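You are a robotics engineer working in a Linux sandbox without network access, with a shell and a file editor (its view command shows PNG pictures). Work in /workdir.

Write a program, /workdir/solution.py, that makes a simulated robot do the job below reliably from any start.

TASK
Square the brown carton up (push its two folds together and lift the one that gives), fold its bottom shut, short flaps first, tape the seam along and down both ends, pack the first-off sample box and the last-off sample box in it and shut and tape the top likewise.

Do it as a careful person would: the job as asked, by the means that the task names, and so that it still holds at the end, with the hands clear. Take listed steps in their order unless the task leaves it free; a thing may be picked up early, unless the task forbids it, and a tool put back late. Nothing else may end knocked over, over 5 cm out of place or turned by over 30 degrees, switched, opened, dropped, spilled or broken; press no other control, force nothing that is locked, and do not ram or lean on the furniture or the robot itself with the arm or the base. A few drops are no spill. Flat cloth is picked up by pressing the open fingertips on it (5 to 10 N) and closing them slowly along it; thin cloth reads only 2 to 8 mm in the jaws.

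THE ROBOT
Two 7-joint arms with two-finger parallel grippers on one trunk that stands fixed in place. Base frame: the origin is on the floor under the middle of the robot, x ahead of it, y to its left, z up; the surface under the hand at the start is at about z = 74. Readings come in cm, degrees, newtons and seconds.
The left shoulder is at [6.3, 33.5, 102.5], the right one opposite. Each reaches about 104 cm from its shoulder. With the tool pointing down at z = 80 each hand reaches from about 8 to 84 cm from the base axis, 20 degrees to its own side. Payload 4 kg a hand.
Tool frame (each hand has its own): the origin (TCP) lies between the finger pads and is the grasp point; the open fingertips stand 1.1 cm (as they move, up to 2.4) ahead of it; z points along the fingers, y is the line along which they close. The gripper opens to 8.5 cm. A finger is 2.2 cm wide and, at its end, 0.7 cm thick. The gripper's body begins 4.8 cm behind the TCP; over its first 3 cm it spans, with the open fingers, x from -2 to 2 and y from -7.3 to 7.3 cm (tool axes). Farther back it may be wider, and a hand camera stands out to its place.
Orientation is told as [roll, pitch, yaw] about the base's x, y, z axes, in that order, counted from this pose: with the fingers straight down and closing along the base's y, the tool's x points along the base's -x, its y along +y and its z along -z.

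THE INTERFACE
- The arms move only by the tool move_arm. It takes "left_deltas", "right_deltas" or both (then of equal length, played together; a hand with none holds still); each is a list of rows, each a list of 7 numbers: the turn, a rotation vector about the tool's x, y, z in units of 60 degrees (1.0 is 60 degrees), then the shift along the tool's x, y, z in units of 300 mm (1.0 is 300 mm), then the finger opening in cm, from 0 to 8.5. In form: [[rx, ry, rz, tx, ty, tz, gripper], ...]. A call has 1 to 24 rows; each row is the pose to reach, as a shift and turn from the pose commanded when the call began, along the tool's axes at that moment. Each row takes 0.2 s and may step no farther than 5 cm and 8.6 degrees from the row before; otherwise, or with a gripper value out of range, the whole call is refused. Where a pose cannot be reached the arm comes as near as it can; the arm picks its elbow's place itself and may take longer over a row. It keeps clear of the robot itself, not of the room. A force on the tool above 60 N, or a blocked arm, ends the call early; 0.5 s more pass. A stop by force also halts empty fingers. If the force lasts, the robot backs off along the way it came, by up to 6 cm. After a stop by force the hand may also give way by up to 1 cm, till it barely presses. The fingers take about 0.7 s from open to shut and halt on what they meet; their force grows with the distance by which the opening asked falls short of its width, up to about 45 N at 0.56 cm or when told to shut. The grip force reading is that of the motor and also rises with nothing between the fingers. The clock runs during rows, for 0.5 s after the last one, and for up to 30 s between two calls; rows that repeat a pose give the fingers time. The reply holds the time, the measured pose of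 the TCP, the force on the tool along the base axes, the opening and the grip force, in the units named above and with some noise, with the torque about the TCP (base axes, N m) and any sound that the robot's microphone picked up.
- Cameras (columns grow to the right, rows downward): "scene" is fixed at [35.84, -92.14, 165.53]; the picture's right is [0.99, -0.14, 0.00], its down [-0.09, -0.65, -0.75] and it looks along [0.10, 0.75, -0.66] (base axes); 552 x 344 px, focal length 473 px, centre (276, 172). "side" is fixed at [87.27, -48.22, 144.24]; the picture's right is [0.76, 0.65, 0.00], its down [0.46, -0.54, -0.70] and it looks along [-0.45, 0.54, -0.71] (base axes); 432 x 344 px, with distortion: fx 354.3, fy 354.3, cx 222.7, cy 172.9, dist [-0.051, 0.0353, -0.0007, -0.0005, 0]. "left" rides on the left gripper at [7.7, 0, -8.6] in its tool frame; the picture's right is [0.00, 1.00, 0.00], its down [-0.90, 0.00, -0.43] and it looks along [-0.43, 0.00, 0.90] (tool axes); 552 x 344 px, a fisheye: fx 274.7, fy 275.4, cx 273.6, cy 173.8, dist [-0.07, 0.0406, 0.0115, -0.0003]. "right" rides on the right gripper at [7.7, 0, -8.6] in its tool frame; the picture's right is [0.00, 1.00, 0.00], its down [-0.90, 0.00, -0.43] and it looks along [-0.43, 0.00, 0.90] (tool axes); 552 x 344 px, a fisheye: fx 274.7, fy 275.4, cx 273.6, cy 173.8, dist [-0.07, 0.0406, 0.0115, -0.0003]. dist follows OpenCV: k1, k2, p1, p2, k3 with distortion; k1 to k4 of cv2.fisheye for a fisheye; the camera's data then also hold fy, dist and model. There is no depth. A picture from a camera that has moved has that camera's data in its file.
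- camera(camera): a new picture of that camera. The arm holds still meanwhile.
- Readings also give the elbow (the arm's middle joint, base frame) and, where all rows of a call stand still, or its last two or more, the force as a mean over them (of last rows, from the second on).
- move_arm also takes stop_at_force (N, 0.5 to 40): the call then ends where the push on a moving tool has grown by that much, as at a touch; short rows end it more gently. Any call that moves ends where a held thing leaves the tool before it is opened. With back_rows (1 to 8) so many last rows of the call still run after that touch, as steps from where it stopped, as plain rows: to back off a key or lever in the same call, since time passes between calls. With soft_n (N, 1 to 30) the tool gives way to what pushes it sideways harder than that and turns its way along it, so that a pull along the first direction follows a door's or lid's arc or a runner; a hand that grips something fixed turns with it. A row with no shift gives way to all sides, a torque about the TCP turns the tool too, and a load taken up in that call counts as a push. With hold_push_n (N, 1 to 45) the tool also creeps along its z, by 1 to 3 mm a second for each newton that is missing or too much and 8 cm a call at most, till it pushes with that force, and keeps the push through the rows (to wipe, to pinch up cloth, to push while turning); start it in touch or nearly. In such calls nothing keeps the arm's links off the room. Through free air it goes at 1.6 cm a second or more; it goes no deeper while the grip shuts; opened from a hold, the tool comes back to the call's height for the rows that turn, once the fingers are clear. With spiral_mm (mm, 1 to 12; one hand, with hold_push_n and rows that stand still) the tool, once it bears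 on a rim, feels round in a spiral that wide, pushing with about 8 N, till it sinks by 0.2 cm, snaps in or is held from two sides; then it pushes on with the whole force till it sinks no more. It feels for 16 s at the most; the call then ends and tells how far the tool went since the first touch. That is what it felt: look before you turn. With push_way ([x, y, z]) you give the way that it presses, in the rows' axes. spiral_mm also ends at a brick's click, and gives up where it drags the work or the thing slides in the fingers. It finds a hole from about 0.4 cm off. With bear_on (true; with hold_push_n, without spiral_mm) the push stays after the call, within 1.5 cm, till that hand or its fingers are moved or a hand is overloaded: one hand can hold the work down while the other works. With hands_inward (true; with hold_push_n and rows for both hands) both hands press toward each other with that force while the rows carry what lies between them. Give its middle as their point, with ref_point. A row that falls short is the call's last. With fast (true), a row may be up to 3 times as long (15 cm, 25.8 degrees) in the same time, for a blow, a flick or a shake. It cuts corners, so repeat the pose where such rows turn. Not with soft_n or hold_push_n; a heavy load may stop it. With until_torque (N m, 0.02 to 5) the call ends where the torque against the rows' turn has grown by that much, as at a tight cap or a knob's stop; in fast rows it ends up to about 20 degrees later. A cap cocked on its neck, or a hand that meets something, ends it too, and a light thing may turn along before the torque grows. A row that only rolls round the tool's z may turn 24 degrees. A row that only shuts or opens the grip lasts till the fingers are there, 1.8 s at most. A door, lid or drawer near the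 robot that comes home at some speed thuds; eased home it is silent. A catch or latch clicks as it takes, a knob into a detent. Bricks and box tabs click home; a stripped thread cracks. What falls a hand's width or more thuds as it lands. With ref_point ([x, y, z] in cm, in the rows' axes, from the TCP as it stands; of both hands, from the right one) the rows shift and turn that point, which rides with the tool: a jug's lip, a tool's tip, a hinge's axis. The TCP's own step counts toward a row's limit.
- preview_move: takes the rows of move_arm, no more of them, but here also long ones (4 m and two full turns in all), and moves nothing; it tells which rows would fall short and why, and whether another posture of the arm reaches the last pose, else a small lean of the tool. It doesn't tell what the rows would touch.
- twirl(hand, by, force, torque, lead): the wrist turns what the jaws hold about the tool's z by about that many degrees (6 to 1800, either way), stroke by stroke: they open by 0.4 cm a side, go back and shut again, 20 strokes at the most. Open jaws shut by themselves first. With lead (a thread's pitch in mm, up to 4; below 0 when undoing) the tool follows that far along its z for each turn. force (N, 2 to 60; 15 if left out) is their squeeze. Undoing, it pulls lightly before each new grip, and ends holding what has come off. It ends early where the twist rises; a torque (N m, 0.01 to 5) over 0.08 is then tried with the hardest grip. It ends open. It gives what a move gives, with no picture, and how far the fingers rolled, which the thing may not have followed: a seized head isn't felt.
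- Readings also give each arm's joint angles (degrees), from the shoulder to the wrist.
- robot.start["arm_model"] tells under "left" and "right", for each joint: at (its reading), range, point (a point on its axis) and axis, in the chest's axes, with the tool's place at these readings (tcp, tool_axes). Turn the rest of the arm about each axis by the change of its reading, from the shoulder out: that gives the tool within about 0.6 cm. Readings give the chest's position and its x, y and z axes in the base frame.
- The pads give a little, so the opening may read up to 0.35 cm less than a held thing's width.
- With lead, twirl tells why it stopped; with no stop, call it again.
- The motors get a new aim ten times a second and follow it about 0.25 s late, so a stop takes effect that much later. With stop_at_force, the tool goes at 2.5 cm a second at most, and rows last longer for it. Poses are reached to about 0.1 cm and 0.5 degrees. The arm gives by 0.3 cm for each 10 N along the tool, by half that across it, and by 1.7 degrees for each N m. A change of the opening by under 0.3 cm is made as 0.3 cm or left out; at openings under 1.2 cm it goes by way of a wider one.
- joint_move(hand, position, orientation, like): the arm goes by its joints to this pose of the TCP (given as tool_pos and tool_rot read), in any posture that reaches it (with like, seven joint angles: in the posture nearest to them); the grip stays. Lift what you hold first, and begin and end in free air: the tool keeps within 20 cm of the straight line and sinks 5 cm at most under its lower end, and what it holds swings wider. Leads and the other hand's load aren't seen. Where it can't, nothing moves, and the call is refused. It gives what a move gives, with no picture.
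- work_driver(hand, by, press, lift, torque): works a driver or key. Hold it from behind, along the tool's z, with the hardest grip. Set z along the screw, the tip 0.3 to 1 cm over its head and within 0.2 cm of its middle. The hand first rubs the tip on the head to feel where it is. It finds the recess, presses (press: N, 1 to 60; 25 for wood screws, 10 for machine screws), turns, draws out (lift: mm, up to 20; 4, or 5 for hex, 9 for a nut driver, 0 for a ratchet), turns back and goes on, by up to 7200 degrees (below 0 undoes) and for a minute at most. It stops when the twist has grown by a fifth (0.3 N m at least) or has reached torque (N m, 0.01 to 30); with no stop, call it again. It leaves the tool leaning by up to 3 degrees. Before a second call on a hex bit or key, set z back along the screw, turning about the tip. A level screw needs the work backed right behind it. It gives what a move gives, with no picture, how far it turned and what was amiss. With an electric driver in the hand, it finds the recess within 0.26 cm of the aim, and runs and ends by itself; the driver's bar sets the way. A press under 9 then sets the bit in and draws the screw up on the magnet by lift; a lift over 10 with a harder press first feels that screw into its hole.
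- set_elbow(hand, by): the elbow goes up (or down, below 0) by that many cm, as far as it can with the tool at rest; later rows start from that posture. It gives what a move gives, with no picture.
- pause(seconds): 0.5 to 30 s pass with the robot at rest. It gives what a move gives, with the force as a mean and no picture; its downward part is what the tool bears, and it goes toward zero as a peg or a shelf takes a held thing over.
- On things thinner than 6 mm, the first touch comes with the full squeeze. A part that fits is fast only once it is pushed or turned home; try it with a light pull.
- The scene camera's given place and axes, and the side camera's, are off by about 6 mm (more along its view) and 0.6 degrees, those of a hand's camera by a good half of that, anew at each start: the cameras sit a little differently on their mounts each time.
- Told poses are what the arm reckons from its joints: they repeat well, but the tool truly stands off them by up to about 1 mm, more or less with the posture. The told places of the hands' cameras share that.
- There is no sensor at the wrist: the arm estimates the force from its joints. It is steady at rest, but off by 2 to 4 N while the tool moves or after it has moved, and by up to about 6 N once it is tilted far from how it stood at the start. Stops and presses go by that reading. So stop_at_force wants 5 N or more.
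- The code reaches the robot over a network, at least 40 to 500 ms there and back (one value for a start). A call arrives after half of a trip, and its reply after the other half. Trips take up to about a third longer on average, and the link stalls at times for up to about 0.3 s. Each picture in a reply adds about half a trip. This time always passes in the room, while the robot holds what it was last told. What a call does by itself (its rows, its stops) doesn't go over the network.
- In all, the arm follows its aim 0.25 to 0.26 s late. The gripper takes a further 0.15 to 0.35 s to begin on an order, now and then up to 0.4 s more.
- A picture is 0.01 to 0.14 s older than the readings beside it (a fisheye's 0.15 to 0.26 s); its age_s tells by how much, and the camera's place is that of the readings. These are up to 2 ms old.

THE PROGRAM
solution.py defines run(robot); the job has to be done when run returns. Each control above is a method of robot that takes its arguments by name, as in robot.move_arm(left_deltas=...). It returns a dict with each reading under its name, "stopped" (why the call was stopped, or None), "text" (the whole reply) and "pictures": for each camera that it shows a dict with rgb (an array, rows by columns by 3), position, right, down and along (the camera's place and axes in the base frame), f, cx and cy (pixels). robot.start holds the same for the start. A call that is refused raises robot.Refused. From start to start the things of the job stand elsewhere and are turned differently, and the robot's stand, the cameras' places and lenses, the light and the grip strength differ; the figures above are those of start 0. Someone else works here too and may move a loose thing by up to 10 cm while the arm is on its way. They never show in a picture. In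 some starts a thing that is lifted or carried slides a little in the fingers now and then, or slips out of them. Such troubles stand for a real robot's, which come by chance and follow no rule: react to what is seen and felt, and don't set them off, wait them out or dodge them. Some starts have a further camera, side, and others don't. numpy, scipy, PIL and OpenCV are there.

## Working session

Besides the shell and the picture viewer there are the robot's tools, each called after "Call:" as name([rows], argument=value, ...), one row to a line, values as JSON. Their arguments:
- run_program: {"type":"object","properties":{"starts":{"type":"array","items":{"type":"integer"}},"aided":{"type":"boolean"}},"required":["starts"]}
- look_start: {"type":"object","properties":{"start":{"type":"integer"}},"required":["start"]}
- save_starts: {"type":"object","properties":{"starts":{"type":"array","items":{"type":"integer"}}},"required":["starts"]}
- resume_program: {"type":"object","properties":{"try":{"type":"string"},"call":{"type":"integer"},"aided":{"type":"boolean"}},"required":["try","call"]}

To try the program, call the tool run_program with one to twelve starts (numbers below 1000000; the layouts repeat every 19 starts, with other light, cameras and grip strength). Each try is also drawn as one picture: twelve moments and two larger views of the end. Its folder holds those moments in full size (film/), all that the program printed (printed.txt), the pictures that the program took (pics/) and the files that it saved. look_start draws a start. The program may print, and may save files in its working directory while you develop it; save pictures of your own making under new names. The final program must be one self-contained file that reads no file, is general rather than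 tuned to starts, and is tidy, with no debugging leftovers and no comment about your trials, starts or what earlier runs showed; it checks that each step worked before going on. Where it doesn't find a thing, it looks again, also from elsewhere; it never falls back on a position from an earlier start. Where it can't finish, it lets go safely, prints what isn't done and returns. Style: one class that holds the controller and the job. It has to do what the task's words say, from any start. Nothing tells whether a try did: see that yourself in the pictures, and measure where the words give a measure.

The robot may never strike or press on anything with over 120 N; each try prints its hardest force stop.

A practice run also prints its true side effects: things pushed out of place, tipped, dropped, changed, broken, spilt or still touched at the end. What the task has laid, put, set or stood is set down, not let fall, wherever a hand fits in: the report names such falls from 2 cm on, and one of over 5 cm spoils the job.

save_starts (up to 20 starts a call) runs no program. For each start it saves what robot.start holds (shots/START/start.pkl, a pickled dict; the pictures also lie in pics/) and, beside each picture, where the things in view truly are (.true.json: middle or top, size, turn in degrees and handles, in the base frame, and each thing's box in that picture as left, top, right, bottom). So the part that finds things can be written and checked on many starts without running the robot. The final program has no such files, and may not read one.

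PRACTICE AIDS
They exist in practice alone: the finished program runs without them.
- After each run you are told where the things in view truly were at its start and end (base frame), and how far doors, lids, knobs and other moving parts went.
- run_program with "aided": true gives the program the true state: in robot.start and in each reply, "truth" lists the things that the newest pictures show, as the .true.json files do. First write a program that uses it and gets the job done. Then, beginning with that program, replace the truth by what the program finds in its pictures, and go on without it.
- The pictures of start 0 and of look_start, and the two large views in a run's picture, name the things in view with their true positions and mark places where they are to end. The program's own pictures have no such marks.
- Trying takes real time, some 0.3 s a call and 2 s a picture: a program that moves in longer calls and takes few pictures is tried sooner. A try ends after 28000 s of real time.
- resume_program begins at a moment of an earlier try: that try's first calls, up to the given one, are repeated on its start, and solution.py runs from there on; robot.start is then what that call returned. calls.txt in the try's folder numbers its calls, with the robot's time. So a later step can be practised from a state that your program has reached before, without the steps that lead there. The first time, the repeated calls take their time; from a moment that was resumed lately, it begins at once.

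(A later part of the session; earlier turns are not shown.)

```bash
cd /workdir && wc -l job.py && sed -n 1,420p job.py
```

```text
1410 job.py
"""Erect a carton, tape its bottom, pack two sample boxes in it and tape its top.

Lengths are in cm and angles in degrees, in the robot's base frame. A tool pose is
(position, axes, opening). On the carton, u runs along the seam towards the right
hand's end and n = Z x u runs across it.
"""
import re
from contextlib import suppress

import cv2
import numpy as np
from scipy.optimize import minimize
from scipy.spatial.transform import Rotation

X, Y, Z = np.eye(3)
HANDS = ('left', 'right')
SIDE = {'left': -1, 'right': 1}
TABLE = 74.0
CAMERA = np.array([7.7, 0, -8.6])
# Joint angles beyond these would turn the wrist inside out.
NATURAL = np.array([180, 180, 180, 180, 125, 180, 180])
PLAIN_POSTURE = np.array([0, 10, 0, 95, 0, 75, -90])
TRIES = 6

# The carton: half lengths between its creases, flap length and card thickness.
LONG, WIDE, TALL, FLAP, CARD = 10.0, 7.0, 5.05, 7.0, 0.35
# Height of the middle of its body when it lies on a long wall, stands on its open
# top flaps or stands on its shut bottom.
MIDDLE = {'flat': CARD, 'lying': WIDE + CARD, 'inverted': TALL + FLAP + 0.05, 'upright': TALL + 0.2}
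# The angles of its left, right, far and near flaps as the folding goes on.
FOLDS = [[0, 0, 0, 0], [65, 65, 0, 0], [87, 87, 50, 42], [90, 90, 90, 90]]

BOX = np.array([6.8, 3.6, 6.8])
NAMES = {'green': 'first-off sample box', 'blue': 'last-off sample box'}

# The tape gun as it lies, from its middle: along the handle, to the left and up.
GUN_HEIGHT, GUN_NOSE = 2.9, 14.9
GUN_GRIP = np.array([-4.2, -1.76, 0.8])
GUN_ROLLER = np.array([14.15, -5.05, 0.0])
GUN_HUB = np.array([3.7, 0.95, 2.5])
HUB_RADIUS = 3.75
# The end of its handle, when it lies upside down.
GUN_TAIL = np.array([-12.6, 1.76, 0.0])
# Its roll and pitch when it stands on an edge.
GUN_EDGES = {'on its roller': (90, 7), 'on its roll': (-90, 21)}


def sin(deg):
    return np.sin(np.radians(deg))


def cos(deg):
    return np.cos(np.radians(deg))


def unit(v):
    return np.asarray(v, float) / np.linalg.norm(v)


def rot(axis, deg):
    return Rotation.from_rotvec(unit(axis) * np.radians(deg)).as_matrix()


def rotvec(matrix):
    return np.degrees(Rotation.from_matrix(matrix).as_rotvec())


def heading(start, end):
    """The turn about the vertical from one direction to another."""
    return np.degrees(np.arctan2(np.cross(start, end)[2], start @ end))


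def blend(start, end, part):
    return start @ Rotation.from_rotvec(np.radians(rotvec(start.T @ end)) * part).as_matrix()


def axes(fingers, camera):
    """Tool axes with the fingers along one direction and the camera towards another."""
    z = unit(fingers)
    y = unit(np.cross(z, camera))
    return np.column_stack([np.cross(y, z), y, z])


def tips_at(point, tool, gap):
    """The pose that puts the point midway between the fingertips at a given place."""
    lead = np.interp(gap, [0, 2.5, 5, 7, 8.5], [2.4, 2.35, 2.08, 1.6, 1.1])
    return point - lead * tool[:, 2], tool, gap


def looking(eye, target):
    """The pose of a hand whose camera is at one place and looks at another."""
    sight = unit(target - eye)
    fingers = rot(np.cross(Z, sight), 25.5) @ sight
    tool = axes(fingers, fingers - sight)
    return eye - tool @ CAMERA, tool, 8.5


def shifted(pose, by):
    return (pose[0] + by, *pose[1:])


def project(view, points):
    """The pixels at which a hand's fisheye camera shows points."""
    x, y, z = np.moveaxis((points - view['position']) @ view['frame'], -1, 0)
    radius = np.hypot(x, y) + 1e-9
    angle = np.arctan2(radius, z)
    scale = angle * np.polyval([*view['dist'][::-1], 1], angle ** 2) / radius
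    return np.stack([view['cx'] + view['f'] * x * scale, view['cy'] + view['fy'] * y * scale], -1)


def unproject(view, pixel, height):
    """The x and y of what a pixel shows, if it is at a height above the table."""
    matrix = np.array([[view['f'], 0, view['cx']], [0, view['fy'], view['cy']], [0, 0, 1]])
    x, y = cv2.fisheye.undistortPoints(np.array([[pixel]], float), matrix, np.array(view['dist']))[0, 0]
    ray = view['frame'] @ [x, y, 1]
    return (view['position'] + ray * (TABLE + height - view['position'][2]) / min(ray[2], -1e-3))[:2]


def sample(view, image, points):
    """An image's values where a view shows points, and 0 beyond its borders."""
    pixels = project(view, points).astype(np.float32)
    return cv2.remap(np.float32(image), pixels[..., 0], pixels[..., 1], cv2.INTER_LINEAR)


def patch(origin, first, firsts, second, seconds):
    """A grid of points on a plane."""
    return origin + np.multiply.outer(firsts, first)[:, None] + np.multiply.outer(seconds, second)


def table_colour(view):
    table = patch(TABLE * Z, X, np.arange(30, 62), Y, np.arange(-64, 30))
    found = sample(view, view['rgb'], table).reshape(-1, 3)
    found = found[(found.min(1) > 30) & (found.max(1) < 252)]
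    white = np.median(found[found.min(1) >= np.percentile(found.min(1), 85)], 0)
    return white / white.mean()


def colour_masks(rgb, cast):
    picture = cv2.GaussianBlur(np.float32(rgb / cast), (0, 0), 0.7)
    picture /= np.percentile(picture.min(2), 93)
    red, green, blue = np.moveaxis(picture + 0.02, -1, 0)
    warmth, yellowness = (red - blue) / red, (green - blue) / np.maximum(red - blue, 1e-3)
    masks = {'card': (warmth > 0.2) & (yellowness > 0.27) & (yellowness < 0.85) & (red > 0.27),
             'red': (green < 0.68 * red) & (yellowness < 0.22) & (red > 0.15),
             'green': (red < 0.75 * green) & (blue < 0.87 * green) & (green > 0.1),
             'blue': (red < 0.62 * blue) & (green < 0.85 * blue) & (blue > 0.14)}
    masks['tape'] = masks['card'] & (warmth > 0.56)
    for colour in NAMES:
        filled = cv2.morphologyEx(np.uint8(masks[colour]), cv2.MORPH_CLOSE, np.ones((5, 5)))
        for outline in cv2.findContours(filled, cv2.RETR_EXTERNAL, cv2.CHAIN_APPROX_SIMPLE)[0]:
            cv2.fillConvexPoly(filled, cv2.convexHull(outline), 1)
        masks[colour] = filled > 0
    masks['plain'] = (picture.max(2) > 0.25) & ~np.any(list(masks.values()), 0)
    return masks


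def blobs(views, colour, height):
    """Where on the table the larger patches of a colour are."""
    places = []
    for view in views:
        _, _, stats, centres = cv2.connectedComponentsWithStats(np.uint8(view[colour]))
        places += [unproject(view, centres[index], height)
                   for index in 1 + np.argsort(-stats[1:, 4])[:5] if stats[index, 4] > 120]
    return [(x, y) for x, y in places if 15 < x < 75 and -75 < y < 40]


def faces(corners):
    """Four-cornered faces with their edges cut up, since a fisheye bends them."""
    corners, part = np.array(corners, float)[:, :, None], np.arange(4)[:, None] / 4
    return (corners * (1 - part) + np.roll(corners, -1, 1) * part).reshape(-1, 16, 3)


def block(size, middle):
    ring = np.array([[-1, -1, 0], [1, -1, 0], [1, 1, 0], [-1, 1, 0]]) / 2
    return faces([np.roll(ring + side * Z, turn, 1)
                  for turn in range(3) for side in (-0.5, 0.5)]) * size + middle


def disc(radius, middle):
    angles = np.arange(16) * 22.5
    return (middle + 1.01 * radius * np.column_stack([cos(angles), sin(angles), 0 * angles]))[None]


def carton_shape(stance, square, upper, lower):
    """The carton on the table, with u along x. Its walls meet at the angle square.

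    upper and lower are the angles by which the left, right, far and near flaps are folded in.
    """
    lean = (WIDE + CARD / 2) * np.array([cos(square), -sin(square), 0])
    long = (LONG + CARD / 2) * X
    walls = [(-long, lean, X), (long, lean, -X), (-lean, long, -Y), (lean, long, Y)]
    corners = []
    for index, (middle, half, inward) in enumerate(walls):
        edges = [middle + TALL * Z, middle - TALL * Z]
        parts = [edges]
        for edge, way, angle in zip(edges, (Z, -Z), (upper[index], lower[index])):
            crease = edge + CARD * sin(angle) * way * (index > 1)
            parts.append([crease, crease + FLAP * (way * cos(angle) + inward * sin(angle))])
        corners += [[a - half, a + half, b + half, b - half] for a, b in parts]
    if stance == 'lying':
        return faces(corners) @ rot(X, 90) + MIDDLE[stance] * sin(square) * Z
    return faces(corners) + MIDDLE[stance] * Z


def placed(shape, x, y, yaw):
    return shape @ rot(Z, -yaw) + [x, y, TABLE]


def silhouette(view, shape):
    mask = np.zeros(view['plain'].shape, np.uint8)
    for outline in np.int32(np.clip(project(view, shape), -2000, 2000) * 16):
        cv2.fillPoly(mask, [outline], 1, cv2.LINE_8, 4)
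    return mask


def fit(views, colour, shape, guesses, steps):
    """The values for which shape(*values) best covers a colour, and how well, from 0 to 1."""
    gains = [np.float32(np.select([view[colour], view['plain']], [1, -1], -0.15)) for view in views]

    def gain(values):
        outline = shape(*values)
        return sum(cv2.sumElems(cv2.bitwise_and(image, image, mask=silhouette(view, outline)))[0]
                   for view, image in zip(views, gains))

    values = max(np.array(guesses, float), key=gain)
    for size in (1, 0.3):
        simplex = values + size * np.vstack([np.zeros(len(steps)), np.diag(steps)])
        values = minimize(lambda values: -gain(values), values, method='Nelder-Mead', options=dict(
            initial_simplex=simplex, xatol=0.05, fatol=5, maxfev=70 * len(steps))).x
    both = either = 0
    for view in views:
        mask = silhouette(view, shape(*values))
        near = cv2.dilate(mask, np.ones((25, 25))) > 0
        both += np.sum(view[colour] & (mask > 0))
        either += np.sum(view[colour] & near | (mask > 0) & view['plain'])
    return values, both / (either + 100)


def locate(views, colour, shape, turns, *marks):
    """Place, direction and quality of a rigid shape whose colour is centred on marks."""
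    guesses = [(*(place - (rot(Z, yaw) @ mark)[:2]), yaw)
               for mark in marks for place in blobs(views, colour, mark[2]) for yaw in turns]
    if not guesses:
        return None, None, 0.0
    (x, y, yaw), quality = fit(views, colour, lambda *at: placed(shape, *at), guesses, [1.5, 1.5, 8])
    return np.array([x, y, TABLE]), rot(Z, yaw) @ X, quality


def shows_tape(views, origin, way, span, across):
    """Whether a strip along a line is redder, or shinier, than the card on both sides of it."""
    for view in views:
        left, strip, right = (
            np.median(sample(view, view['rgb'], patch(origin, way, span, across, side + np.arange(
                -0.8, 0.9, 0.2))), 1) + 1 for side in (-4.5, 0, 4.5))
        ratio = strip / np.sqrt(left * right)
        if np.mean((ratio[:, 0] > 1.07 * ratio[:, 1]) | (ratio[:, 0] > 1.3)) > 0.85:
            return True
    return False


FLAT_CARTON = block([2 * (LONG + WIDE) + 0.2, 2 * (TALL + FLAP), 2 * CARD], CARD * Z)
STANDING_BOX = block(BOX, BOX[2] / 2 * Z)
FALLEN_BOX = block(BOX[[0, 2, 1]], BOX[1] / 2 * Z)
GUN = np.vstack([block([13.05, 2.1, 3.4], [-8.82, GUN_GRIP[1], 0]), disc(HUB_RADIUS, GUN_HUB)])
# The gun's red parts in each way that it may lie. Upside down, its side plate hides the most.
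GUN_SHAPES = {
    'right way up': GUN + GUN_HEIGHT * Z,
    'upside down': np.vstack([block([11.35, 2.1, 3.4], [-9.68, GUN_TAIL[1], 2.5]),
                              np.minimum(disc(HUB_RADIUS, [3.7, -0.95, 4.6]), [99, -2.1, 99])]),
    **{lie: GUN @ rot(X, -roll) @ rot(Y, pitch) + 4.9 * Z for lie, (roll, pitch) in GUN_EDGES.items()}}


class Job:
    """The controller of both arms, and the job that it does with them."""

    def __init__(self, robot):
        self.robot = robot
        self.now = robot.start
        self.arms = self.arm_models()
        self.aim = {hand: (*self.pose(hand), 8.5) for hand in HANDS}
        self.held = {}
        self.cast, self.mount = {}, {hand: np.zeros(3) for hand in HANDS}
        self.views = []
        self.fold_spot = self.tape_spot = self.park_line = None
        self.stance, self.last_stance, self.at, self.u = 'flat', 'flat', None, -Y
        self.corner, self.flaps, self.bottom_shut = 0, FOLDS[0], False
        self.boxes = {}
        self.gun = self.gun_home = self.roller = None

    # ---- The arms' geometry ----

    def arm_models(self):
        start = self.robot.start
        chest, origin = np.array(start['chest axes']).T, np.array(start['chest position'])
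        return {hand: dict(at=np.array(model['at']), range=np.array(model['range']),
                           points=np.array(model['point']) @ chest.T + origin,
                           axes=np.array([chest @ unit(axis) for axis in model['axis']]),
                           tcp=chest @ model['tcp'] + origin,
                           tool=chest @ np.array(model['tool_axes']).T)
                for hand, model in start['arm_model'].items() if hand in HANDS}

    def forward(self, hand, joints):
        """The tool's position and axes, and the joints' points and axes, at these angles."""
        arm = self.arms[hand]
        turns = Rotation.from_rotvec(arm['axes'] * np.radians(joints - arm['at'])[:, None])
        total, shift, points, ways = np.eye(3), np.zeros(3), [], []
        for turn, point, axis in zip(turns.as_matrix(), arm['points'], arm['axes']):
            points.append(total @ point + shift)
            ways.append(total @ axis)
            shift = shift + total @ (point - turn @ point)
            total = total @ turn
        return total @ arm['tcp'] + shift, total @ arm['tool'], np.array(points), np.array(ways)

    def leeway(self, hand, path):
        """How far the joints stay from their ends along a path; below 0 if it is out of reach."""
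        low, high = np.clip(self.arms[hand]['range'].T, -NATURAL, NATURAL)
        joints, least = np.array(self.now[hand + '_joint angles']), 90.0
        counts = [self.row_count(*leg, 10, 25) for leg in zip([self.aim[hand]] + path, path)]
        for goal, tool, _ in self.rows(self.aim[hand], path, counts):
            for count in range(16):
                tcp, now, points, ways = self.forward(hand, joints)
                error = np.r_[(goal - tcp) / 30, np.radians(rotvec(tool @ now.T))]
                if count > 7 and np.linalg.norm(error) < 2e-3:
                    break
                jacobian = np.vstack([np.cross(ways, tcp - points).T / 30, ways.T])
                inverse = jacobian.T @ np.linalg.inv(jacobian @ jacobian.T + 1e-3 * np.eye(6))
                change = inverse @ error
                if count < 7:
                    crowding = ((2 * joints - low - high) / (high - low)) ** 5
                    elbow_up = np.cross(ways, points[3] - points)[:, 2] * (np.arange(7) < 3) / 80
                    change += 0.08 * (np.eye(7) - inverse @ jacobian) @ (elbow_up - crowding)
                change *= min(1, 0.4 / (abs(change).max() + 1e-9))
                joints = np.clip(joints + np.degrees(change), low, high)
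            miss = np.linalg.norm(error)
            room = min((joints - low).min(), (high - joints).min())
            least = min(least, room if miss < 0.01 else -100 * miss)
        return least

    # ---- Moving ----

    def pose(self, hand):
        turn = Rotation.from_euler('xyz', self.now[hand + '_tool_rot'], degrees=True)
        return np.array(self.now[hand + '_tool_pos']), turn.as_matrix() * [-1, 1, -1]

    def force(self, hand):
        return np.array(self.now[hand + '_contact_force'])

    def resync(self, hand):
        self.aim[hand] = (*self.pose(hand), self.aim[hand][2])

    @staticmethod
    def row_count(start, end, step, turn):
        return max(1, int(np.ceil(max(np.linalg.norm(end[0] - start[0]) / step,
                                      np.linalg.norm(rotvec(start[1].T @ end[1])) / turn) - 1e-6)))

    @staticmethod
    def rows(start, path, counts):
        """A path with each of its legs cut into so many rows."""
        return [(last[0] + (end[0] - last[0]) * part, blend(last[1], end[1], part), end[2])
                for last, end, count in zip([start] + path, path, counts)
                for part in np.arange(1, count + 1) / count]

    def go(self, step=4.0, turn=8.0, hold=0, guard=None, **paths):
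        """Moves one hand or both through poses, in step. False if the guard's force stopped them."""
        paths = {hand: path if isinstance(path, list) else [path] for hand, path in paths.items()}
        length = max(map(len, paths.values())) + hold
        paths = {hand: path + path[-1:] * (length - len(path)) for hand, path in paths.items()}
        counts = [max(self.row_count(([self.aim[hand]] + path)[index], path[index], step, turn)
                      for hand, path in paths.items()) for index in range(length)]
        paths = {hand: self.rows(self.aim[hand], path, counts) for hand, path in paths.items()}
        done = 0
        for _ in range(6 + sum(counts) // 20):
            lead = max(self.row_count(self.aim[hand], rows[done], 4.9, 8.55)
                       for hand, rows in paths.items())
            played = self.play({hand: (self.rows(self.aim[hand], [rows[done]], [lead])
                                       + rows[done + 1:])[:24] for hand, rows in paths.items()}, guard)
            self.check_held()
            if played is None and guard:
                return False
            if played is None:
                raise RuntimeError('a hand was stopped on its way')
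            done += max(0, played - lead + 1)
            if done == sum(counts):
                break
        if any(self.row_count(self.aim[hand], rows[-1], 1.5, 8) > 1 for hand, rows in paths.items()):
            raise RuntimeError('a hand cannot reach where it has to go')
        return True

    def approach(self, **paths):
        """Goes where nothing should be in the way, slowly enough to stop at a touch."""
        if not self.go(step=2, guard=12, **paths):
            raise RuntimeError('a hand met something')

    def check_held(self):
        for hand, (name, width) in list(self.held.items()):
            if self.now[hand + '_finger_gap'] < width:
                del self.held[hand]
                raise RuntimeError(f'the {name} is not in the fingers')

    def play(self, paths, guard):
        """One call of move_arm. Gives the number of rows done, or None after a stop by force."""
        order = {'stop_at_force': guard} if guard else {}
        for hand, rows in paths.items():
            origin, frame, _ = self.aim[hand]
            order[hand + '_deltas'] = [
                np.r_[rotvec(frame.T @ tool) / 60, frame.T @ (point - origin) / 30, gap].tolist()
                for point, tool, gap in rows]
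        self.now = self.robot.move_arm(**order)
        text, stopped = self.now['text'], self.now['stopped']
        done = len(next(iter(paths.values())))
        if stopped and re.search(r'row \d+', stopped):
            done = min(done, int(re.search(r'row (\d+)', stopped).group(1)))
        for hand, rows in paths.items():
            self.aim[hand] = rows[done - 1]
            if stopped or hand + ' hand out of reach' in text:
                self.resync(hand)
        return None if stopped and 'left the tool' not in stopped else done - bool(stopped)

    def swing_path(self, hand, goal, long_way):
        """Straight to a pose, with the wrist twisting the short or the long way round."""
```

```bash
cd /workdir && sed -n 420,900p job.py
```

```text
        """Straight to a pose, with the wrist twisting the short or the long way round."""
        start, frame, _ = self.aim[hand]
        normal = np.cross(frame[:, 2], goal[1][:, 2])
        tilt = np.degrees(np.arctan2(np.linalg.norm(normal), frame[:, 2] @ goal[1][:, 2]))
        normal = normal if tilt > 0.01 else X
        twist = heading(X, (rot(normal, tilt) @ frame).T @ goal[1][:, 0])
        twist -= long_way * 360 * np.sign(twist)
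        count = 1 + int(max(np.linalg.norm(goal[0] - start) / 4.5, np.hypot(tilt, twist) / 8.3))
        return [(start + (goal[0] - start) * part,
                 rot(normal, tilt * part) @ frame @ rot(Z, twist * part), goal[2])
                for part in np.arange(1, count + 1) / count]

    def best_swing(self, hand, path):
        """The leeway and the rows of the better swing to the first pose of a path."""
        options = []
        for long_way in (False, True):
            rows = self.swing_path(hand, path[0], long_way)
            leeway = min(self.leeway(hand, rows[2::3] + path), 12)
            options.append((leeway - len(rows) / 20, rows))
            if leeway == 12:
                break
        return max(options, key=lambda option: option[0])

    def swing(self, **paths):
        """Through free air to the first pose of each path, so that the rest of it is in reach."""
        rows = {hand: self.best_swing(hand, path if isinstance(path, list) else [path])[1]
                for hand, path in paths.items()}
        self.go(step=4.8, turn=8.5, **rows)

    def either_way(self, hand, path):
        """The path, or the same with the gripper turned half round, whichever the arm does best."""
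        turned = [(point, tool * [-1, -1, 1], gap) for point, tool, gap in path]
        return max(path, turned, key=lambda option: self.best_swing(hand, option)[0])

    def set_gap(self, hand, gap, hold=3):
        self.go(hold=hold, **{hand: (*self.aim[hand][:2], gap)})

    def grip(self, hand, name, gap, width):
        """Shuts the fingers on a thing. From then on they have to stay a width apart."""
        self.set_gap(hand, gap, 4)
        self.held[hand] = name, width
        self.check_held()

    def set_down(self, hand, pose, gap):
        """Lowers the held thing to a pose, or till it touches, and lets go of it."""
        self.go(step=0.3, guard=9, hold=1, **{hand: pose})
        del self.held[hand]
        self.set_gap(hand, gap)

    def press(self, hand, way, force, load, give, most):
        """Moves along a direction, by no more than a length, till load() reads a force.

        give is how far the hand goes for each newton.
        """
        gone = 0.0
        for _ in range(12):
            missing = force - load()
            step = np.clip(gone + give * missing, -most, most) - gone
            if abs(missing) < 0.2 * force or abs(step) < 0.05:
                break
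            self.go(**{hand: shifted(self.aim[hand], step * way)}, step=0.3, hold=1)
            gone += step
        if load() < 0.5 * force:
            raise RuntimeError('there is nothing to press on')

    def rise(self, height, hands=HANDS):
        """Straight up to a height above the table."""
        low = {hand: TABLE + height - self.aim[hand][0][2] for hand in hands}
        low = {hand: shifted(self.aim[hand], by * Z) for hand, by in low.items() if by > 0.5}
        if low:
            with suppress(RuntimeError):
                self.go(**low)

    def raise_elbows(self):
        for hand in HANDS:
            lacking = TABLE + 43 - self.now[hand + '_elbow'][2]
            if lacking > 2:
                self.now = self.robot.set_elbow(hand=hand, by=lacking)

    def pause(self, seconds):
        self.now = self.robot.pause(seconds=seconds)

    # ---- Looking ----

    def see(self, *hands):
        """Pictures from the hands' cameras, with their colours sorted."""
        self.pause(0.5)
        views = []
        for hand in hands:
            view = dict(self.robot.camera(camera=hand)['pictures'][hand])
            view['frame'] = np.transpose([view['right'], view['down'], view['along']])
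            view['position'] = view['position'] + view['frame'] @ self.mount[hand]
            if hand not in self.cast:
                self.cast[hand] = table_colour(view)
            views.append({**view, **colour_masks(view['rgb'], self.cast[hand])})
        return views

    def see_from(self, poses):
        self.rise(min(pose[0][2] for pose in poses.values()) - TABLE - 5)
        self.swing(**poses)
        return self.see(*HANDS)

    def look_around(self):
        """Finds the boxes and the tape gun, and the carton while it is flat."""
        for x in (45, 53, 40):
            views = [view for places in ((30, -30), (6, -56)) for view in self.see_from(
                {hand: (np.array([x, y, TABLE + 35]), axes(-Z, -SIDE[hand] * Y), 8.5)
                 for hand, y in zip(HANDS, places)})]
            if (all(self.is_packed(colour) or self.find_box(colour, views) for colour in NAMES)
                    and self.find_gun(views) and (self.stance != 'flat' or self.find_flat(views))):
                return views
        raise RuntimeError('the carton, a sample box or the tape gun is not to be seen')

    def survey(self):
        """Finds the things, and the room that there is for the work."""
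        views = self.look_around()
        known = np.vstack([
            placed(FLAT_CARTON * 1.08, *self.at[:2], heading(X, self.u)),
            placed(block([22, 16, 7], [6, 0, 3]), *self.gun[0][:2], heading(X, self.gun[1]))])
        xs, depth = np.arange(50, 66), 62
        for view in views:
            clutter = np.uint8(view['card'] & (silhouette(view, known) == 0))
            clutter = cv2.morphologyEx(clutter, cv2.MORPH_OPEN, np.ones((5, 5)))
            taken = sample(view, clutter, patch(TABLE * Z, X, xs, Y, np.arange(-28, 16))).sum(1) > 1
            depth = min([depth, *xs[taken] - 4])
        self.fold_spot = np.array([np.clip(depth - 13, 41, 44), -4, TABLE])
        self.tape_spot = np.array([np.clip(depth - 17, 38, 43), 0, TABLE])
        ys = np.arange(24, 33)
        light = sample(views[0], views[0]['rgb'].max(2), patch(TABLE * Z, Y, ys, X, np.arange(36, 58)))
        light = np.percentile(light, 30, axis=1)
        self.park_line = min([29, *ys[light < 0.45 * light.max()] - 3])
        self.calibrate()

    def calibrate(self):
        """Finds how far each camera is off its told place, from the flat carton seen two ways."""
        over = np.array([np.clip(self.at[0] + 2, 42, 51), max(self.at[1], -18), TABLE + 33])
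        views = self.view_carton() + self.see_from(
            {hand: (over - SIDE[hand] * 14 * Y, axes(-Z, X), 8.5) for hand in HANDS})
        rows, places = [0.2 * np.eye(8)[2:]], [np.zeros(6)]
        for index, view in enumerate(views):
            (x, y, _, z), quality = fit(
                [view], 'card', lambda x, y, yaw, z: placed(FLAT_CARTON + z * Z, x, y, yaw),
                [[*self.at[:2], heading(X, self.u), 0]], [1, 1, 2, 1])
            if quality > 0.8:
                rows.append(np.hstack([np.eye(3, 2), np.kron(np.eye(2)[index % 2], -view['frame'])]))
                places.append([x, y, z])
        errors = np.linalg.lstsq(np.vstack(rows), np.hstack(places), rcond=None)[0][2:].reshape(2, 3)
        if abs(errors).max() < 3:
            self.mount = {hand: self.mount[hand] + error for hand, error in zip(HANDS, errors)}

    def view_carton(self, swing=0):
        """Pictures of the carton from above its two ends."""
        out = rot(Z, np.clip(heading(X, -self.u), 55, 78) + swing) @ X
        target = self.at + max(MIDDLE[self.stance], 6) * Z
        over = np.array([np.clip(target[0], 39, 46), np.clip(target[1], -14, 8), target[2] + 31])
        return self.see_from({hand: looking(over - SIDE[hand] * 23 * out, target) for hand in HANDS})

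    def find_flat(self, views):
        """Finds the flat carton. The slots between its flaps are nearer to its left end."""
        at, u, quality = locate(views, 'card', FLAT_CARTON, range(0, 180, 20), 2 * CARD * Z)
        if quality < 0.82:
            return False

        def slot(way):
            lines = patch(at + 2 * CARD * Z, way, np.arange(-4, -2.2, 0.1), np.cross(Z, way),
                          np.r_[-11:-6:0.5, 6:11:0.5])
            shades = [sample(view, view['rgb'][..., 0], lines).mean(1) for view in views]
            return sum(np.median(shade) - shade.min() for shade in shades if shade.min() > 0)

        self.at, self.u, self.corner = at, max(u, -u, key=slot), 0
        return True

    def find_erect(self, views, stance):
        """Measures where the carton is, how square it is and how its upper flaps stand."""
        lower = FOLDS[3] if self.bottom_shut and stance != 'inverted' else FOLDS[0]

        def shape(x, y, yaw, corner, *flaps):
            return placed(carton_shape(stance, corner, flaps or FOLDS[0], lower), x, y, yaw)

        forms = ([[corner] for corner in (88, 60, 35)] if stance == 'lying'
                 else [[90, *flaps] for flaps in FOLDS])
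        guesses = [[*place, heading(X, self.u) + yaw, *form] for form in forms
                   for place in [self.at[:2]] + blobs(views, 'card', MIDDLE[stance])
                   for yaw in (0, -30, 30, -60, 60)]
        steps = [1.5, 1.5, 8, 8] + [15] * (len(forms[0]) - 1)
        values, quality = fit(views, 'card', shape, guesses, steps)
        if quality < 0.87 or values[3] < 15:
            return False
        self.at, self.u = np.array([*values[:2], TABLE]), rot(Z, values[2]) @ X
        self.corner, self.flaps = values[3], list(values[4:]) or FOLDS[0]
        return True

    def find_carton(self):
        """Finds the carton as it should stand now, or else as it stood before."""
        for swing in (0, 25, -12):
            self.views = views = self.view_carton(swing)
            for stance in dict.fromkeys([self.stance, self.last_stance]):
                if self.find_flat(views) if stance == 'flat' else self.find_erect(views, stance):
                    self.stance = self.last_stance = stance
                    return
        raise RuntimeError('the carton is not to be seen as it should stand')

    def find_box(self, colour, views):
        """Finds a sample box. If it has fallen over, the name on its label marks its top."""
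        standing = locate(views, colour, STANDING_BOX, range(0, 180, 30), 5 * Z)
        fallen = locate(views, colour, FALLEN_BOX, range(0, 90, 30), 3 * Z)
        at, way, quality = max(standing, fallen, key=lambda found: found[2])
        if quality < 0.55:
            return False

        def label(way):
            band = patch(at + BOX[1] * Z, way, np.arange(1.5, 2.3, 0.1), np.cross(Z, way),
                         np.arange(-2.2, 2.3, 0.1))
            return sum(sample(view, view['rgb'].max(2), band).mean() for view in views)

        if fallen[2] > standing[2]:
            way = min((rot(Z, turn) @ way for turn in range(0, 360, 90)), key=label)
        self.boxes[colour] = at, way, fallen[2] > standing[2]
        return True

    def find_gun(self, views, lies=GUN_SHAPES, turns=range(0, 360, 8)):
        """Finds the tape gun: its place, the direction of its nose and how it lies."""
        best = 0.5
        for lie in lies:
            shape = GUN_SHAPES[lie]
            handle, hub = shape[:-1].mean((0, 1)), shape[-1].mean(0)
            at, along, quality = locate(views, 'red', shape, turns, handle, hub)
            if quality > best:
                best, self.gun = quality, (at, along, lie)
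            if best > 0.8:
                break
        return best > 0.5

    def find_hub(self):
        """Where the held gun's hub is along the tool's axes, told by the dark ring round it."""
        view, = self.see('right')
        point, tool = self.pose('right')
        red = np.float32(view['rgb'][..., 0]) + 10
        lines = 1 - red / cv2.morphologyEx(red, cv2.MORPH_CLOSE, np.ones((9, 9)))
        angles = np.arange(0, 360, 5)
        ring = HUB_RADIUS * np.column_stack([cos(angles), sin(angles), 0 * angles])
        hub = (GUN_HUB - GUN_GRIP) * [1, -1, -1]
        for step, blur in ((0.25, 4), (0.05, 1)):
            places = hub + step * np.mgrid[-6:7, -6:7, -6:7].reshape(3, -1).T
            darkness = sample(view, cv2.GaussianBlur(lines, (0, 0), blur),
                              point + (places[:, None] + ring) @ tool.T).mean(1)
            hub = places[darkness.argmax()]
        if darkness.max() < 0.17:
            raise RuntimeError('the tape gun does not sit right in the fingers')
        return hub

    # ---- The carton's frame ----

    @property
    def n(self):
        return np.cross(Z, self.u)

    @property
    def middle(self):
        return self.at + MIDDLE[self.stance] * Z

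    @property
    def rim(self):
        """The middle of the plane of the upper creases."""
        return self.middle + TALL * Z

    def stand_by(self, hand):
        """Draws a hand aside, and unwinds its arm if it has strayed from the plain posture."""
        self.swing(**{hand: (np.array([44, -SIDE[hand] * 35, TABLE + 32]),
                             axes(-Z, -SIDE[hand] * Y), 8.5)})
        if abs(self.now[hand + '_joint angles'] - PLAIN_POSTURE).max() > 45:
            with suppress(self.robot.Refused):
                self.now = self.robot.joint_move(
                    hand=hand, position=self.now[hand + '_tool_pos'],
                    orientation=self.now[hand + '_tool_rot'], like=PLAIN_POSTURE.tolist())
                self.resync(hand)

    # ---- The sample boxes ----

    @staticmethod
    def over_box(at, side, height, gap, lean=0):
        """The hand at a height over a place, with its camera to one side and leaning away from it."""
        return at + height * Z, axes(-Z * cos(lean) + side * sin(lean), side), gap

    def plan_box(self, colour, side):
        """The turn and lean with which the left hand best grips a box."""
        at, way, fallen = self.boxes[colour]
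        for lean in (0, 20, -20):
            options = []
            for turn in range(0, 360, 90 if fallen else 180):
                toward = rot(Z, turn) @ way
                leeway = self.best_swing(
                    'left', [self.over_box(at, toward, height, 8.5, lean) for height in (19, 4)])[0]
                crowded = self.stance != 'flat' and np.linalg.norm(at + 10 * toward - self.at) < 16
                twist = abs(heading(toward, rot(Z, turn * fallen) @ side))
                options.append((leeway - twist / 40 - 15 * crowded, leeway, turn))
            _, leeway, turn = max(options)
            if leeway > 0:
                break
        return turn, lean

    def carry_box(self, colour, spot, side, lift):
        """Takes a box with the left hand and sets it down at a spot, lengthwise along side.

        A fallen box is set down with its top towards side.
        """
        for _ in range(TRIES):
            turn, lean = self.plan_box(colour, side)
            at, way, fallen = self.boxes[colour]
            width, level = (BOX[0], 2.2) if fallen else (BOX[1], BOX[2] - 1.3)
            gap, toward = min(width + 2.2, 8.5), rot(Z, turn) @ way
            self.rise(20, ['left'])
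            self.swing(left=[self.over_box(at, toward, height, gap, lean) for height in (19, level)])
            for height, slack in ((level + 5.5, 3), (level, 1)):
                if not self.find_box(colour, self.see('left')):
                    raise RuntimeError(f'the {NAMES[colour]} is not where it was')
                last, (at, way, now_fallen) = at, self.boxes[colour]
                way = rot(Z, turn) @ way if fallen else way * np.sign(way @ toward)
                if np.linalg.norm(at - last) > slack or now_fallen != fallen or way @ toward < 0.9:
                    break
                toward = way
                self.approach(left=self.over_box(at, toward, height, gap, lean))
            else:
                break
        else:
            raise RuntimeError(f'the {NAMES[colour]} does not stay in place')
        self.set_gap('left', width + 0.4, 1)
        self.grip('left', NAMES[colour], width - 0.3, width - 0.17)
        above, low, down = (self.over_box(spot, rot(Z, turn * fallen) @ side, level + height,
                                          width - 0.3, lean) for height in (lift, 2, -0.2))
        self.go(left=shifted(self.aim['left'], lift * Z), step=3)
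        self.swing(left=[above, down])
        self.approach(left=low)
        self.set_down('left', down, min(width + 1.2, 8.5))
        self.boxes[colour] = spot, side, fallen
        self.go(left=shifted(self.aim['left'], max(lift, 14) * Z), step=3)

    def stand_box_up(self, colour):
        """Takes a box that lies with its top to the left by its ends, and turns it upright."""
        at, top, _ = self.boxes[colour]

        def pose(part, lift, gap=BOX[0] - 0.3):
            turn = rot(np.cross(top, Z), 90 * part)
            middle = (BOX[1] * cos(90 * part) + BOX[2] * sin(90 * part)) / 2
            tool = axes(-Z * cos(50) - top * sin(50), Z)
            return at + (middle + lift) * Z + turn @ (0.7 * (top + Z)), turn @ tool, gap

        self.swing(left=[pose(0, 12, 8.5), pose(0, 0), pose(0.5, 1), pose(1, 0)])
        self.approach(left=pose(0, 0, 8.5))
        self.set_gap('left', BOX[0] + 0.4, 1)
        self.grip('left', NAMES[colour], BOX[0] - 0.3, BOX[0] - 0.17)
        self.go(left=[pose(part, 1.2) for part in np.linspace(0, 1, 7)], step=1.5)
        self.set_down('left', pose(1, -0.2), 8.5)
        self.go(left=shifted(self.aim['left'], 14 * Z), step=3)
        self.swing(left=self.over_box(at, X, 19, 8.5))

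    def is_parked(self, colour):
        at, _, fallen = self.boxes[colour]
        return not fallen and at[0] > 35 and at[1] > self.park_line - 1.5

    def park(self, colour):
        """Stands a box at the left, out of the way of the work."""
        at, _, fallen = self.boxes[colour]
        others = [box[0] for name, box in self.boxes.items() if name != colour]
        spots = [np.array([x, self.park_line, TABLE]) for x in range(36, 60)]
        spot = min(spots, key=lambda spot: abs(spot[0] - np.clip(at[0], 38, 52)) + 10 * sum(
            max(0, 12.5 - np.linalg.norm(spot - other)) for other in others))
        self.carry_box(colour, spot, Y if fallen else X, 8.5 if self.stance == 'flat' else 19.3)
        if self.boxes[colour][2]:
            self.stand_box_up(colour)
        if not self.find_box(colour, self.see('left')):
            raise RuntimeError(f'the {NAMES[colour]} is not where it was set down')

    def park_boxes(self):
        for colour in NAMES:
            if not self.is_parked(colour):
                self.park(colour)

    def is_packed(self, colour):
        """Whether the last pictures of the open carton show a box's colour through its mouth."""
        if self.stance != 'upright':
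            return False
        mouth = patch(self.rim + FLAP * Z, self.u, np.arange(-9, 9, 0.5), self.n, np.arange(-6, 6, 0.5))
        return max(self.flaps) > 40 or any(
            sample(view, view[colour], mouth).mean() > 0.012 for view in self.views)

    def pack(self, colour):
        """Stands a box in one end of the carton, with the hand's camera over the other end."""
        self.stand_by('right')
        if not self.is_parked(colour):
            self.park(colour)
            self.find_carton()
            self.stand_by('right')
        end = -1 if colour == 'green' else 1
        self.carry_box(colour, self.at + 4.2 * end * self.u + 2 * CARD * Z, -end * self.u, 19.3)
        self.find_carton()

    # ---- Squaring the carton up ----

    def place_flat(self):
        """Presses on the flat carton with both hands and slides it to the work spot."""
        goal = self.fold_spot - 3 * Y
        for _ in range(TRIES):
            self.find_carton()
            at, twist = self.at, heading(self.u, -Y)
            if np.linalg.norm(goal - at) < 2 and abs(twist) < 5:
                return
            u = self.u if abs(twist) < 90 else -self.u
            twist = np.clip(heading(-Y, u) + twist, -92, 92) - heading(-Y, u)

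            def pose(hand, part, height):
                way = SIDE[hand] * rot(Z, twist * part ** 1.5) @ u
                point = at + (goal - at) * part + 12 * way + height * Z
                return tips_at(point, axes(-Z, way), 8.0)

            paths = {hand: self.either_way(hand, [pose(hand, 0, 12), pose(hand, 0, 2.5)] + [
                pose(hand, part, 0.45) for part in np.linspace(0, 1, 9)] + [pose(hand, 1, 4)])
                for hand in HANDS}
            self.swing(**paths)
            self.approach(**{hand: path[1] for hand, path in paths.items()})
            self.go(**{hand: path[2] for hand, path in paths.items()}, step=0.6, hold=1)
            self.go(**{hand: path[3:] for hand, path in paths.items()}, step=1.5, turn=4)
            self.at, self.u = goal, rot(Z, twist) @ self.u
        raise RuntimeError('the flat carton does not slide to the work spot')

    def square(self):
        """Pushes the two folds together, lifts the right one and sets the creases past square."""
        if self.stance == 'flat':
            self.place_flat()
        u, base = self.u, self.at - WIDE * cos(self.corner) * self.u

        def finger(side, lean, along, height):
            """Both fingertips' inner edges at a place; lean is outwards."""
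            tool = axes(-Z * cos(lean) - side * u * sin(lean), side * u)
            edge = base + along * u + (height + max(0, -2.2 * tool[2, 0])) * Z
            return tips_at(edge + 1.1 * tool[:, 0], tool, 5.0)

        def left(along, height, lean=7):
            return finger(-1, lean, along, height)

        def right(along, height, lean=-6):
            return finger(1, lean, along, height)

        def arc(angle, out, down, lean):
            return right(LONG + 2 * WIDE * cos(angle) + out, 2 * WIDE * sin(angle) + 0.3 - down, lean)

        slant = u * cos(20) - Z * sin(20)
        fork = axes(-u * sin(20) - Z * cos(20), self.n)

        def over_fold(along, height):
            """The outer pad lies on the right wall and the inner fingertip on the upper one."""
            return tips_at(base + along * u + height * Z - 2.25 * slant, fork, 4.5)

        def on_fold(angle, press=0.0, out=0.0):
            along = LONG + 2 * WIDE * cos(angle) - 0.3 + max(0, -1.5 * cos(angle) / sin(angle))
            return over_fold(along + out, 2 * WIDE * sin(angle) - 0.76 - press)

        if self.stance == 'flat':
            self.swing(left=[left(-12, 14), left(-11, 0)], right=[right(25.5, 14), right(25.5, 0)])
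            self.approach(left=left(-12, 2), right=right(25.5, 2))
            self.go(left=[left(-12, -0.05), left(-9.6, -0.05)],
                    right=[right(25.5, 0.15), right(23.5, 0.15)], step=1)
            self.stance = 'lying'
            self.go(left=[left(-9.4, -0.05), left(-7.3, -0.05)],
                    right=[right(23.3, 2), right(21.2, 2)], step=0.3, hold=2)
            self.go(left=left(-9.4, 0.05), right=right(23, 3), step=0.5)
            self.go(left=[left(-9.4, 0.05)] * 4 + [left(-9.9, 0.15, 30)],
                    right=[arc(angle, -0.6, 0.5, -6) for angle in (20, 30, 40, 50)]
                    + [arc(angle, 0, 1.5, 0) for angle in (60, 70, 80, 90)], step=1.5)
            self.go(right=[arc(angle, 0.5, 1.5, 0) for angle in (75, 60, 45, 30)]
                    + [right(24, 8, 0), right(24, 13, 0)], step=3)
            start = 30
        else:
            self.swing(left=[left(-12, 16, 30), left(-11, 0, 30)])
            self.approach(left=[left(-11, 2, 30), left(-11, 0.15, 30), left(-9.9, 0.15, 30)])
            start = self.corner - 9
        self.swing(right=[shifted(on_fold(start, 0, 1.5), 7 * Z), on_fold(start), on_fold(130)])
        self.go(right=[on_fold(start, 0, 1.5)] + [on_fold(angle) for angle in np.linspace(start, 90, 5)]
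                + [on_fold(90, 0.8)], step=1.5)
        self.go(left=[left(-10.8, 2, 30), left(-11.5, 8, 30), left(-15, 20, 30), left(-28, 22, 20)])
        self.go(right=[on_fold(angle, 0.6) for angle in (100, 110, 120, 127, 132)], step=1)
```

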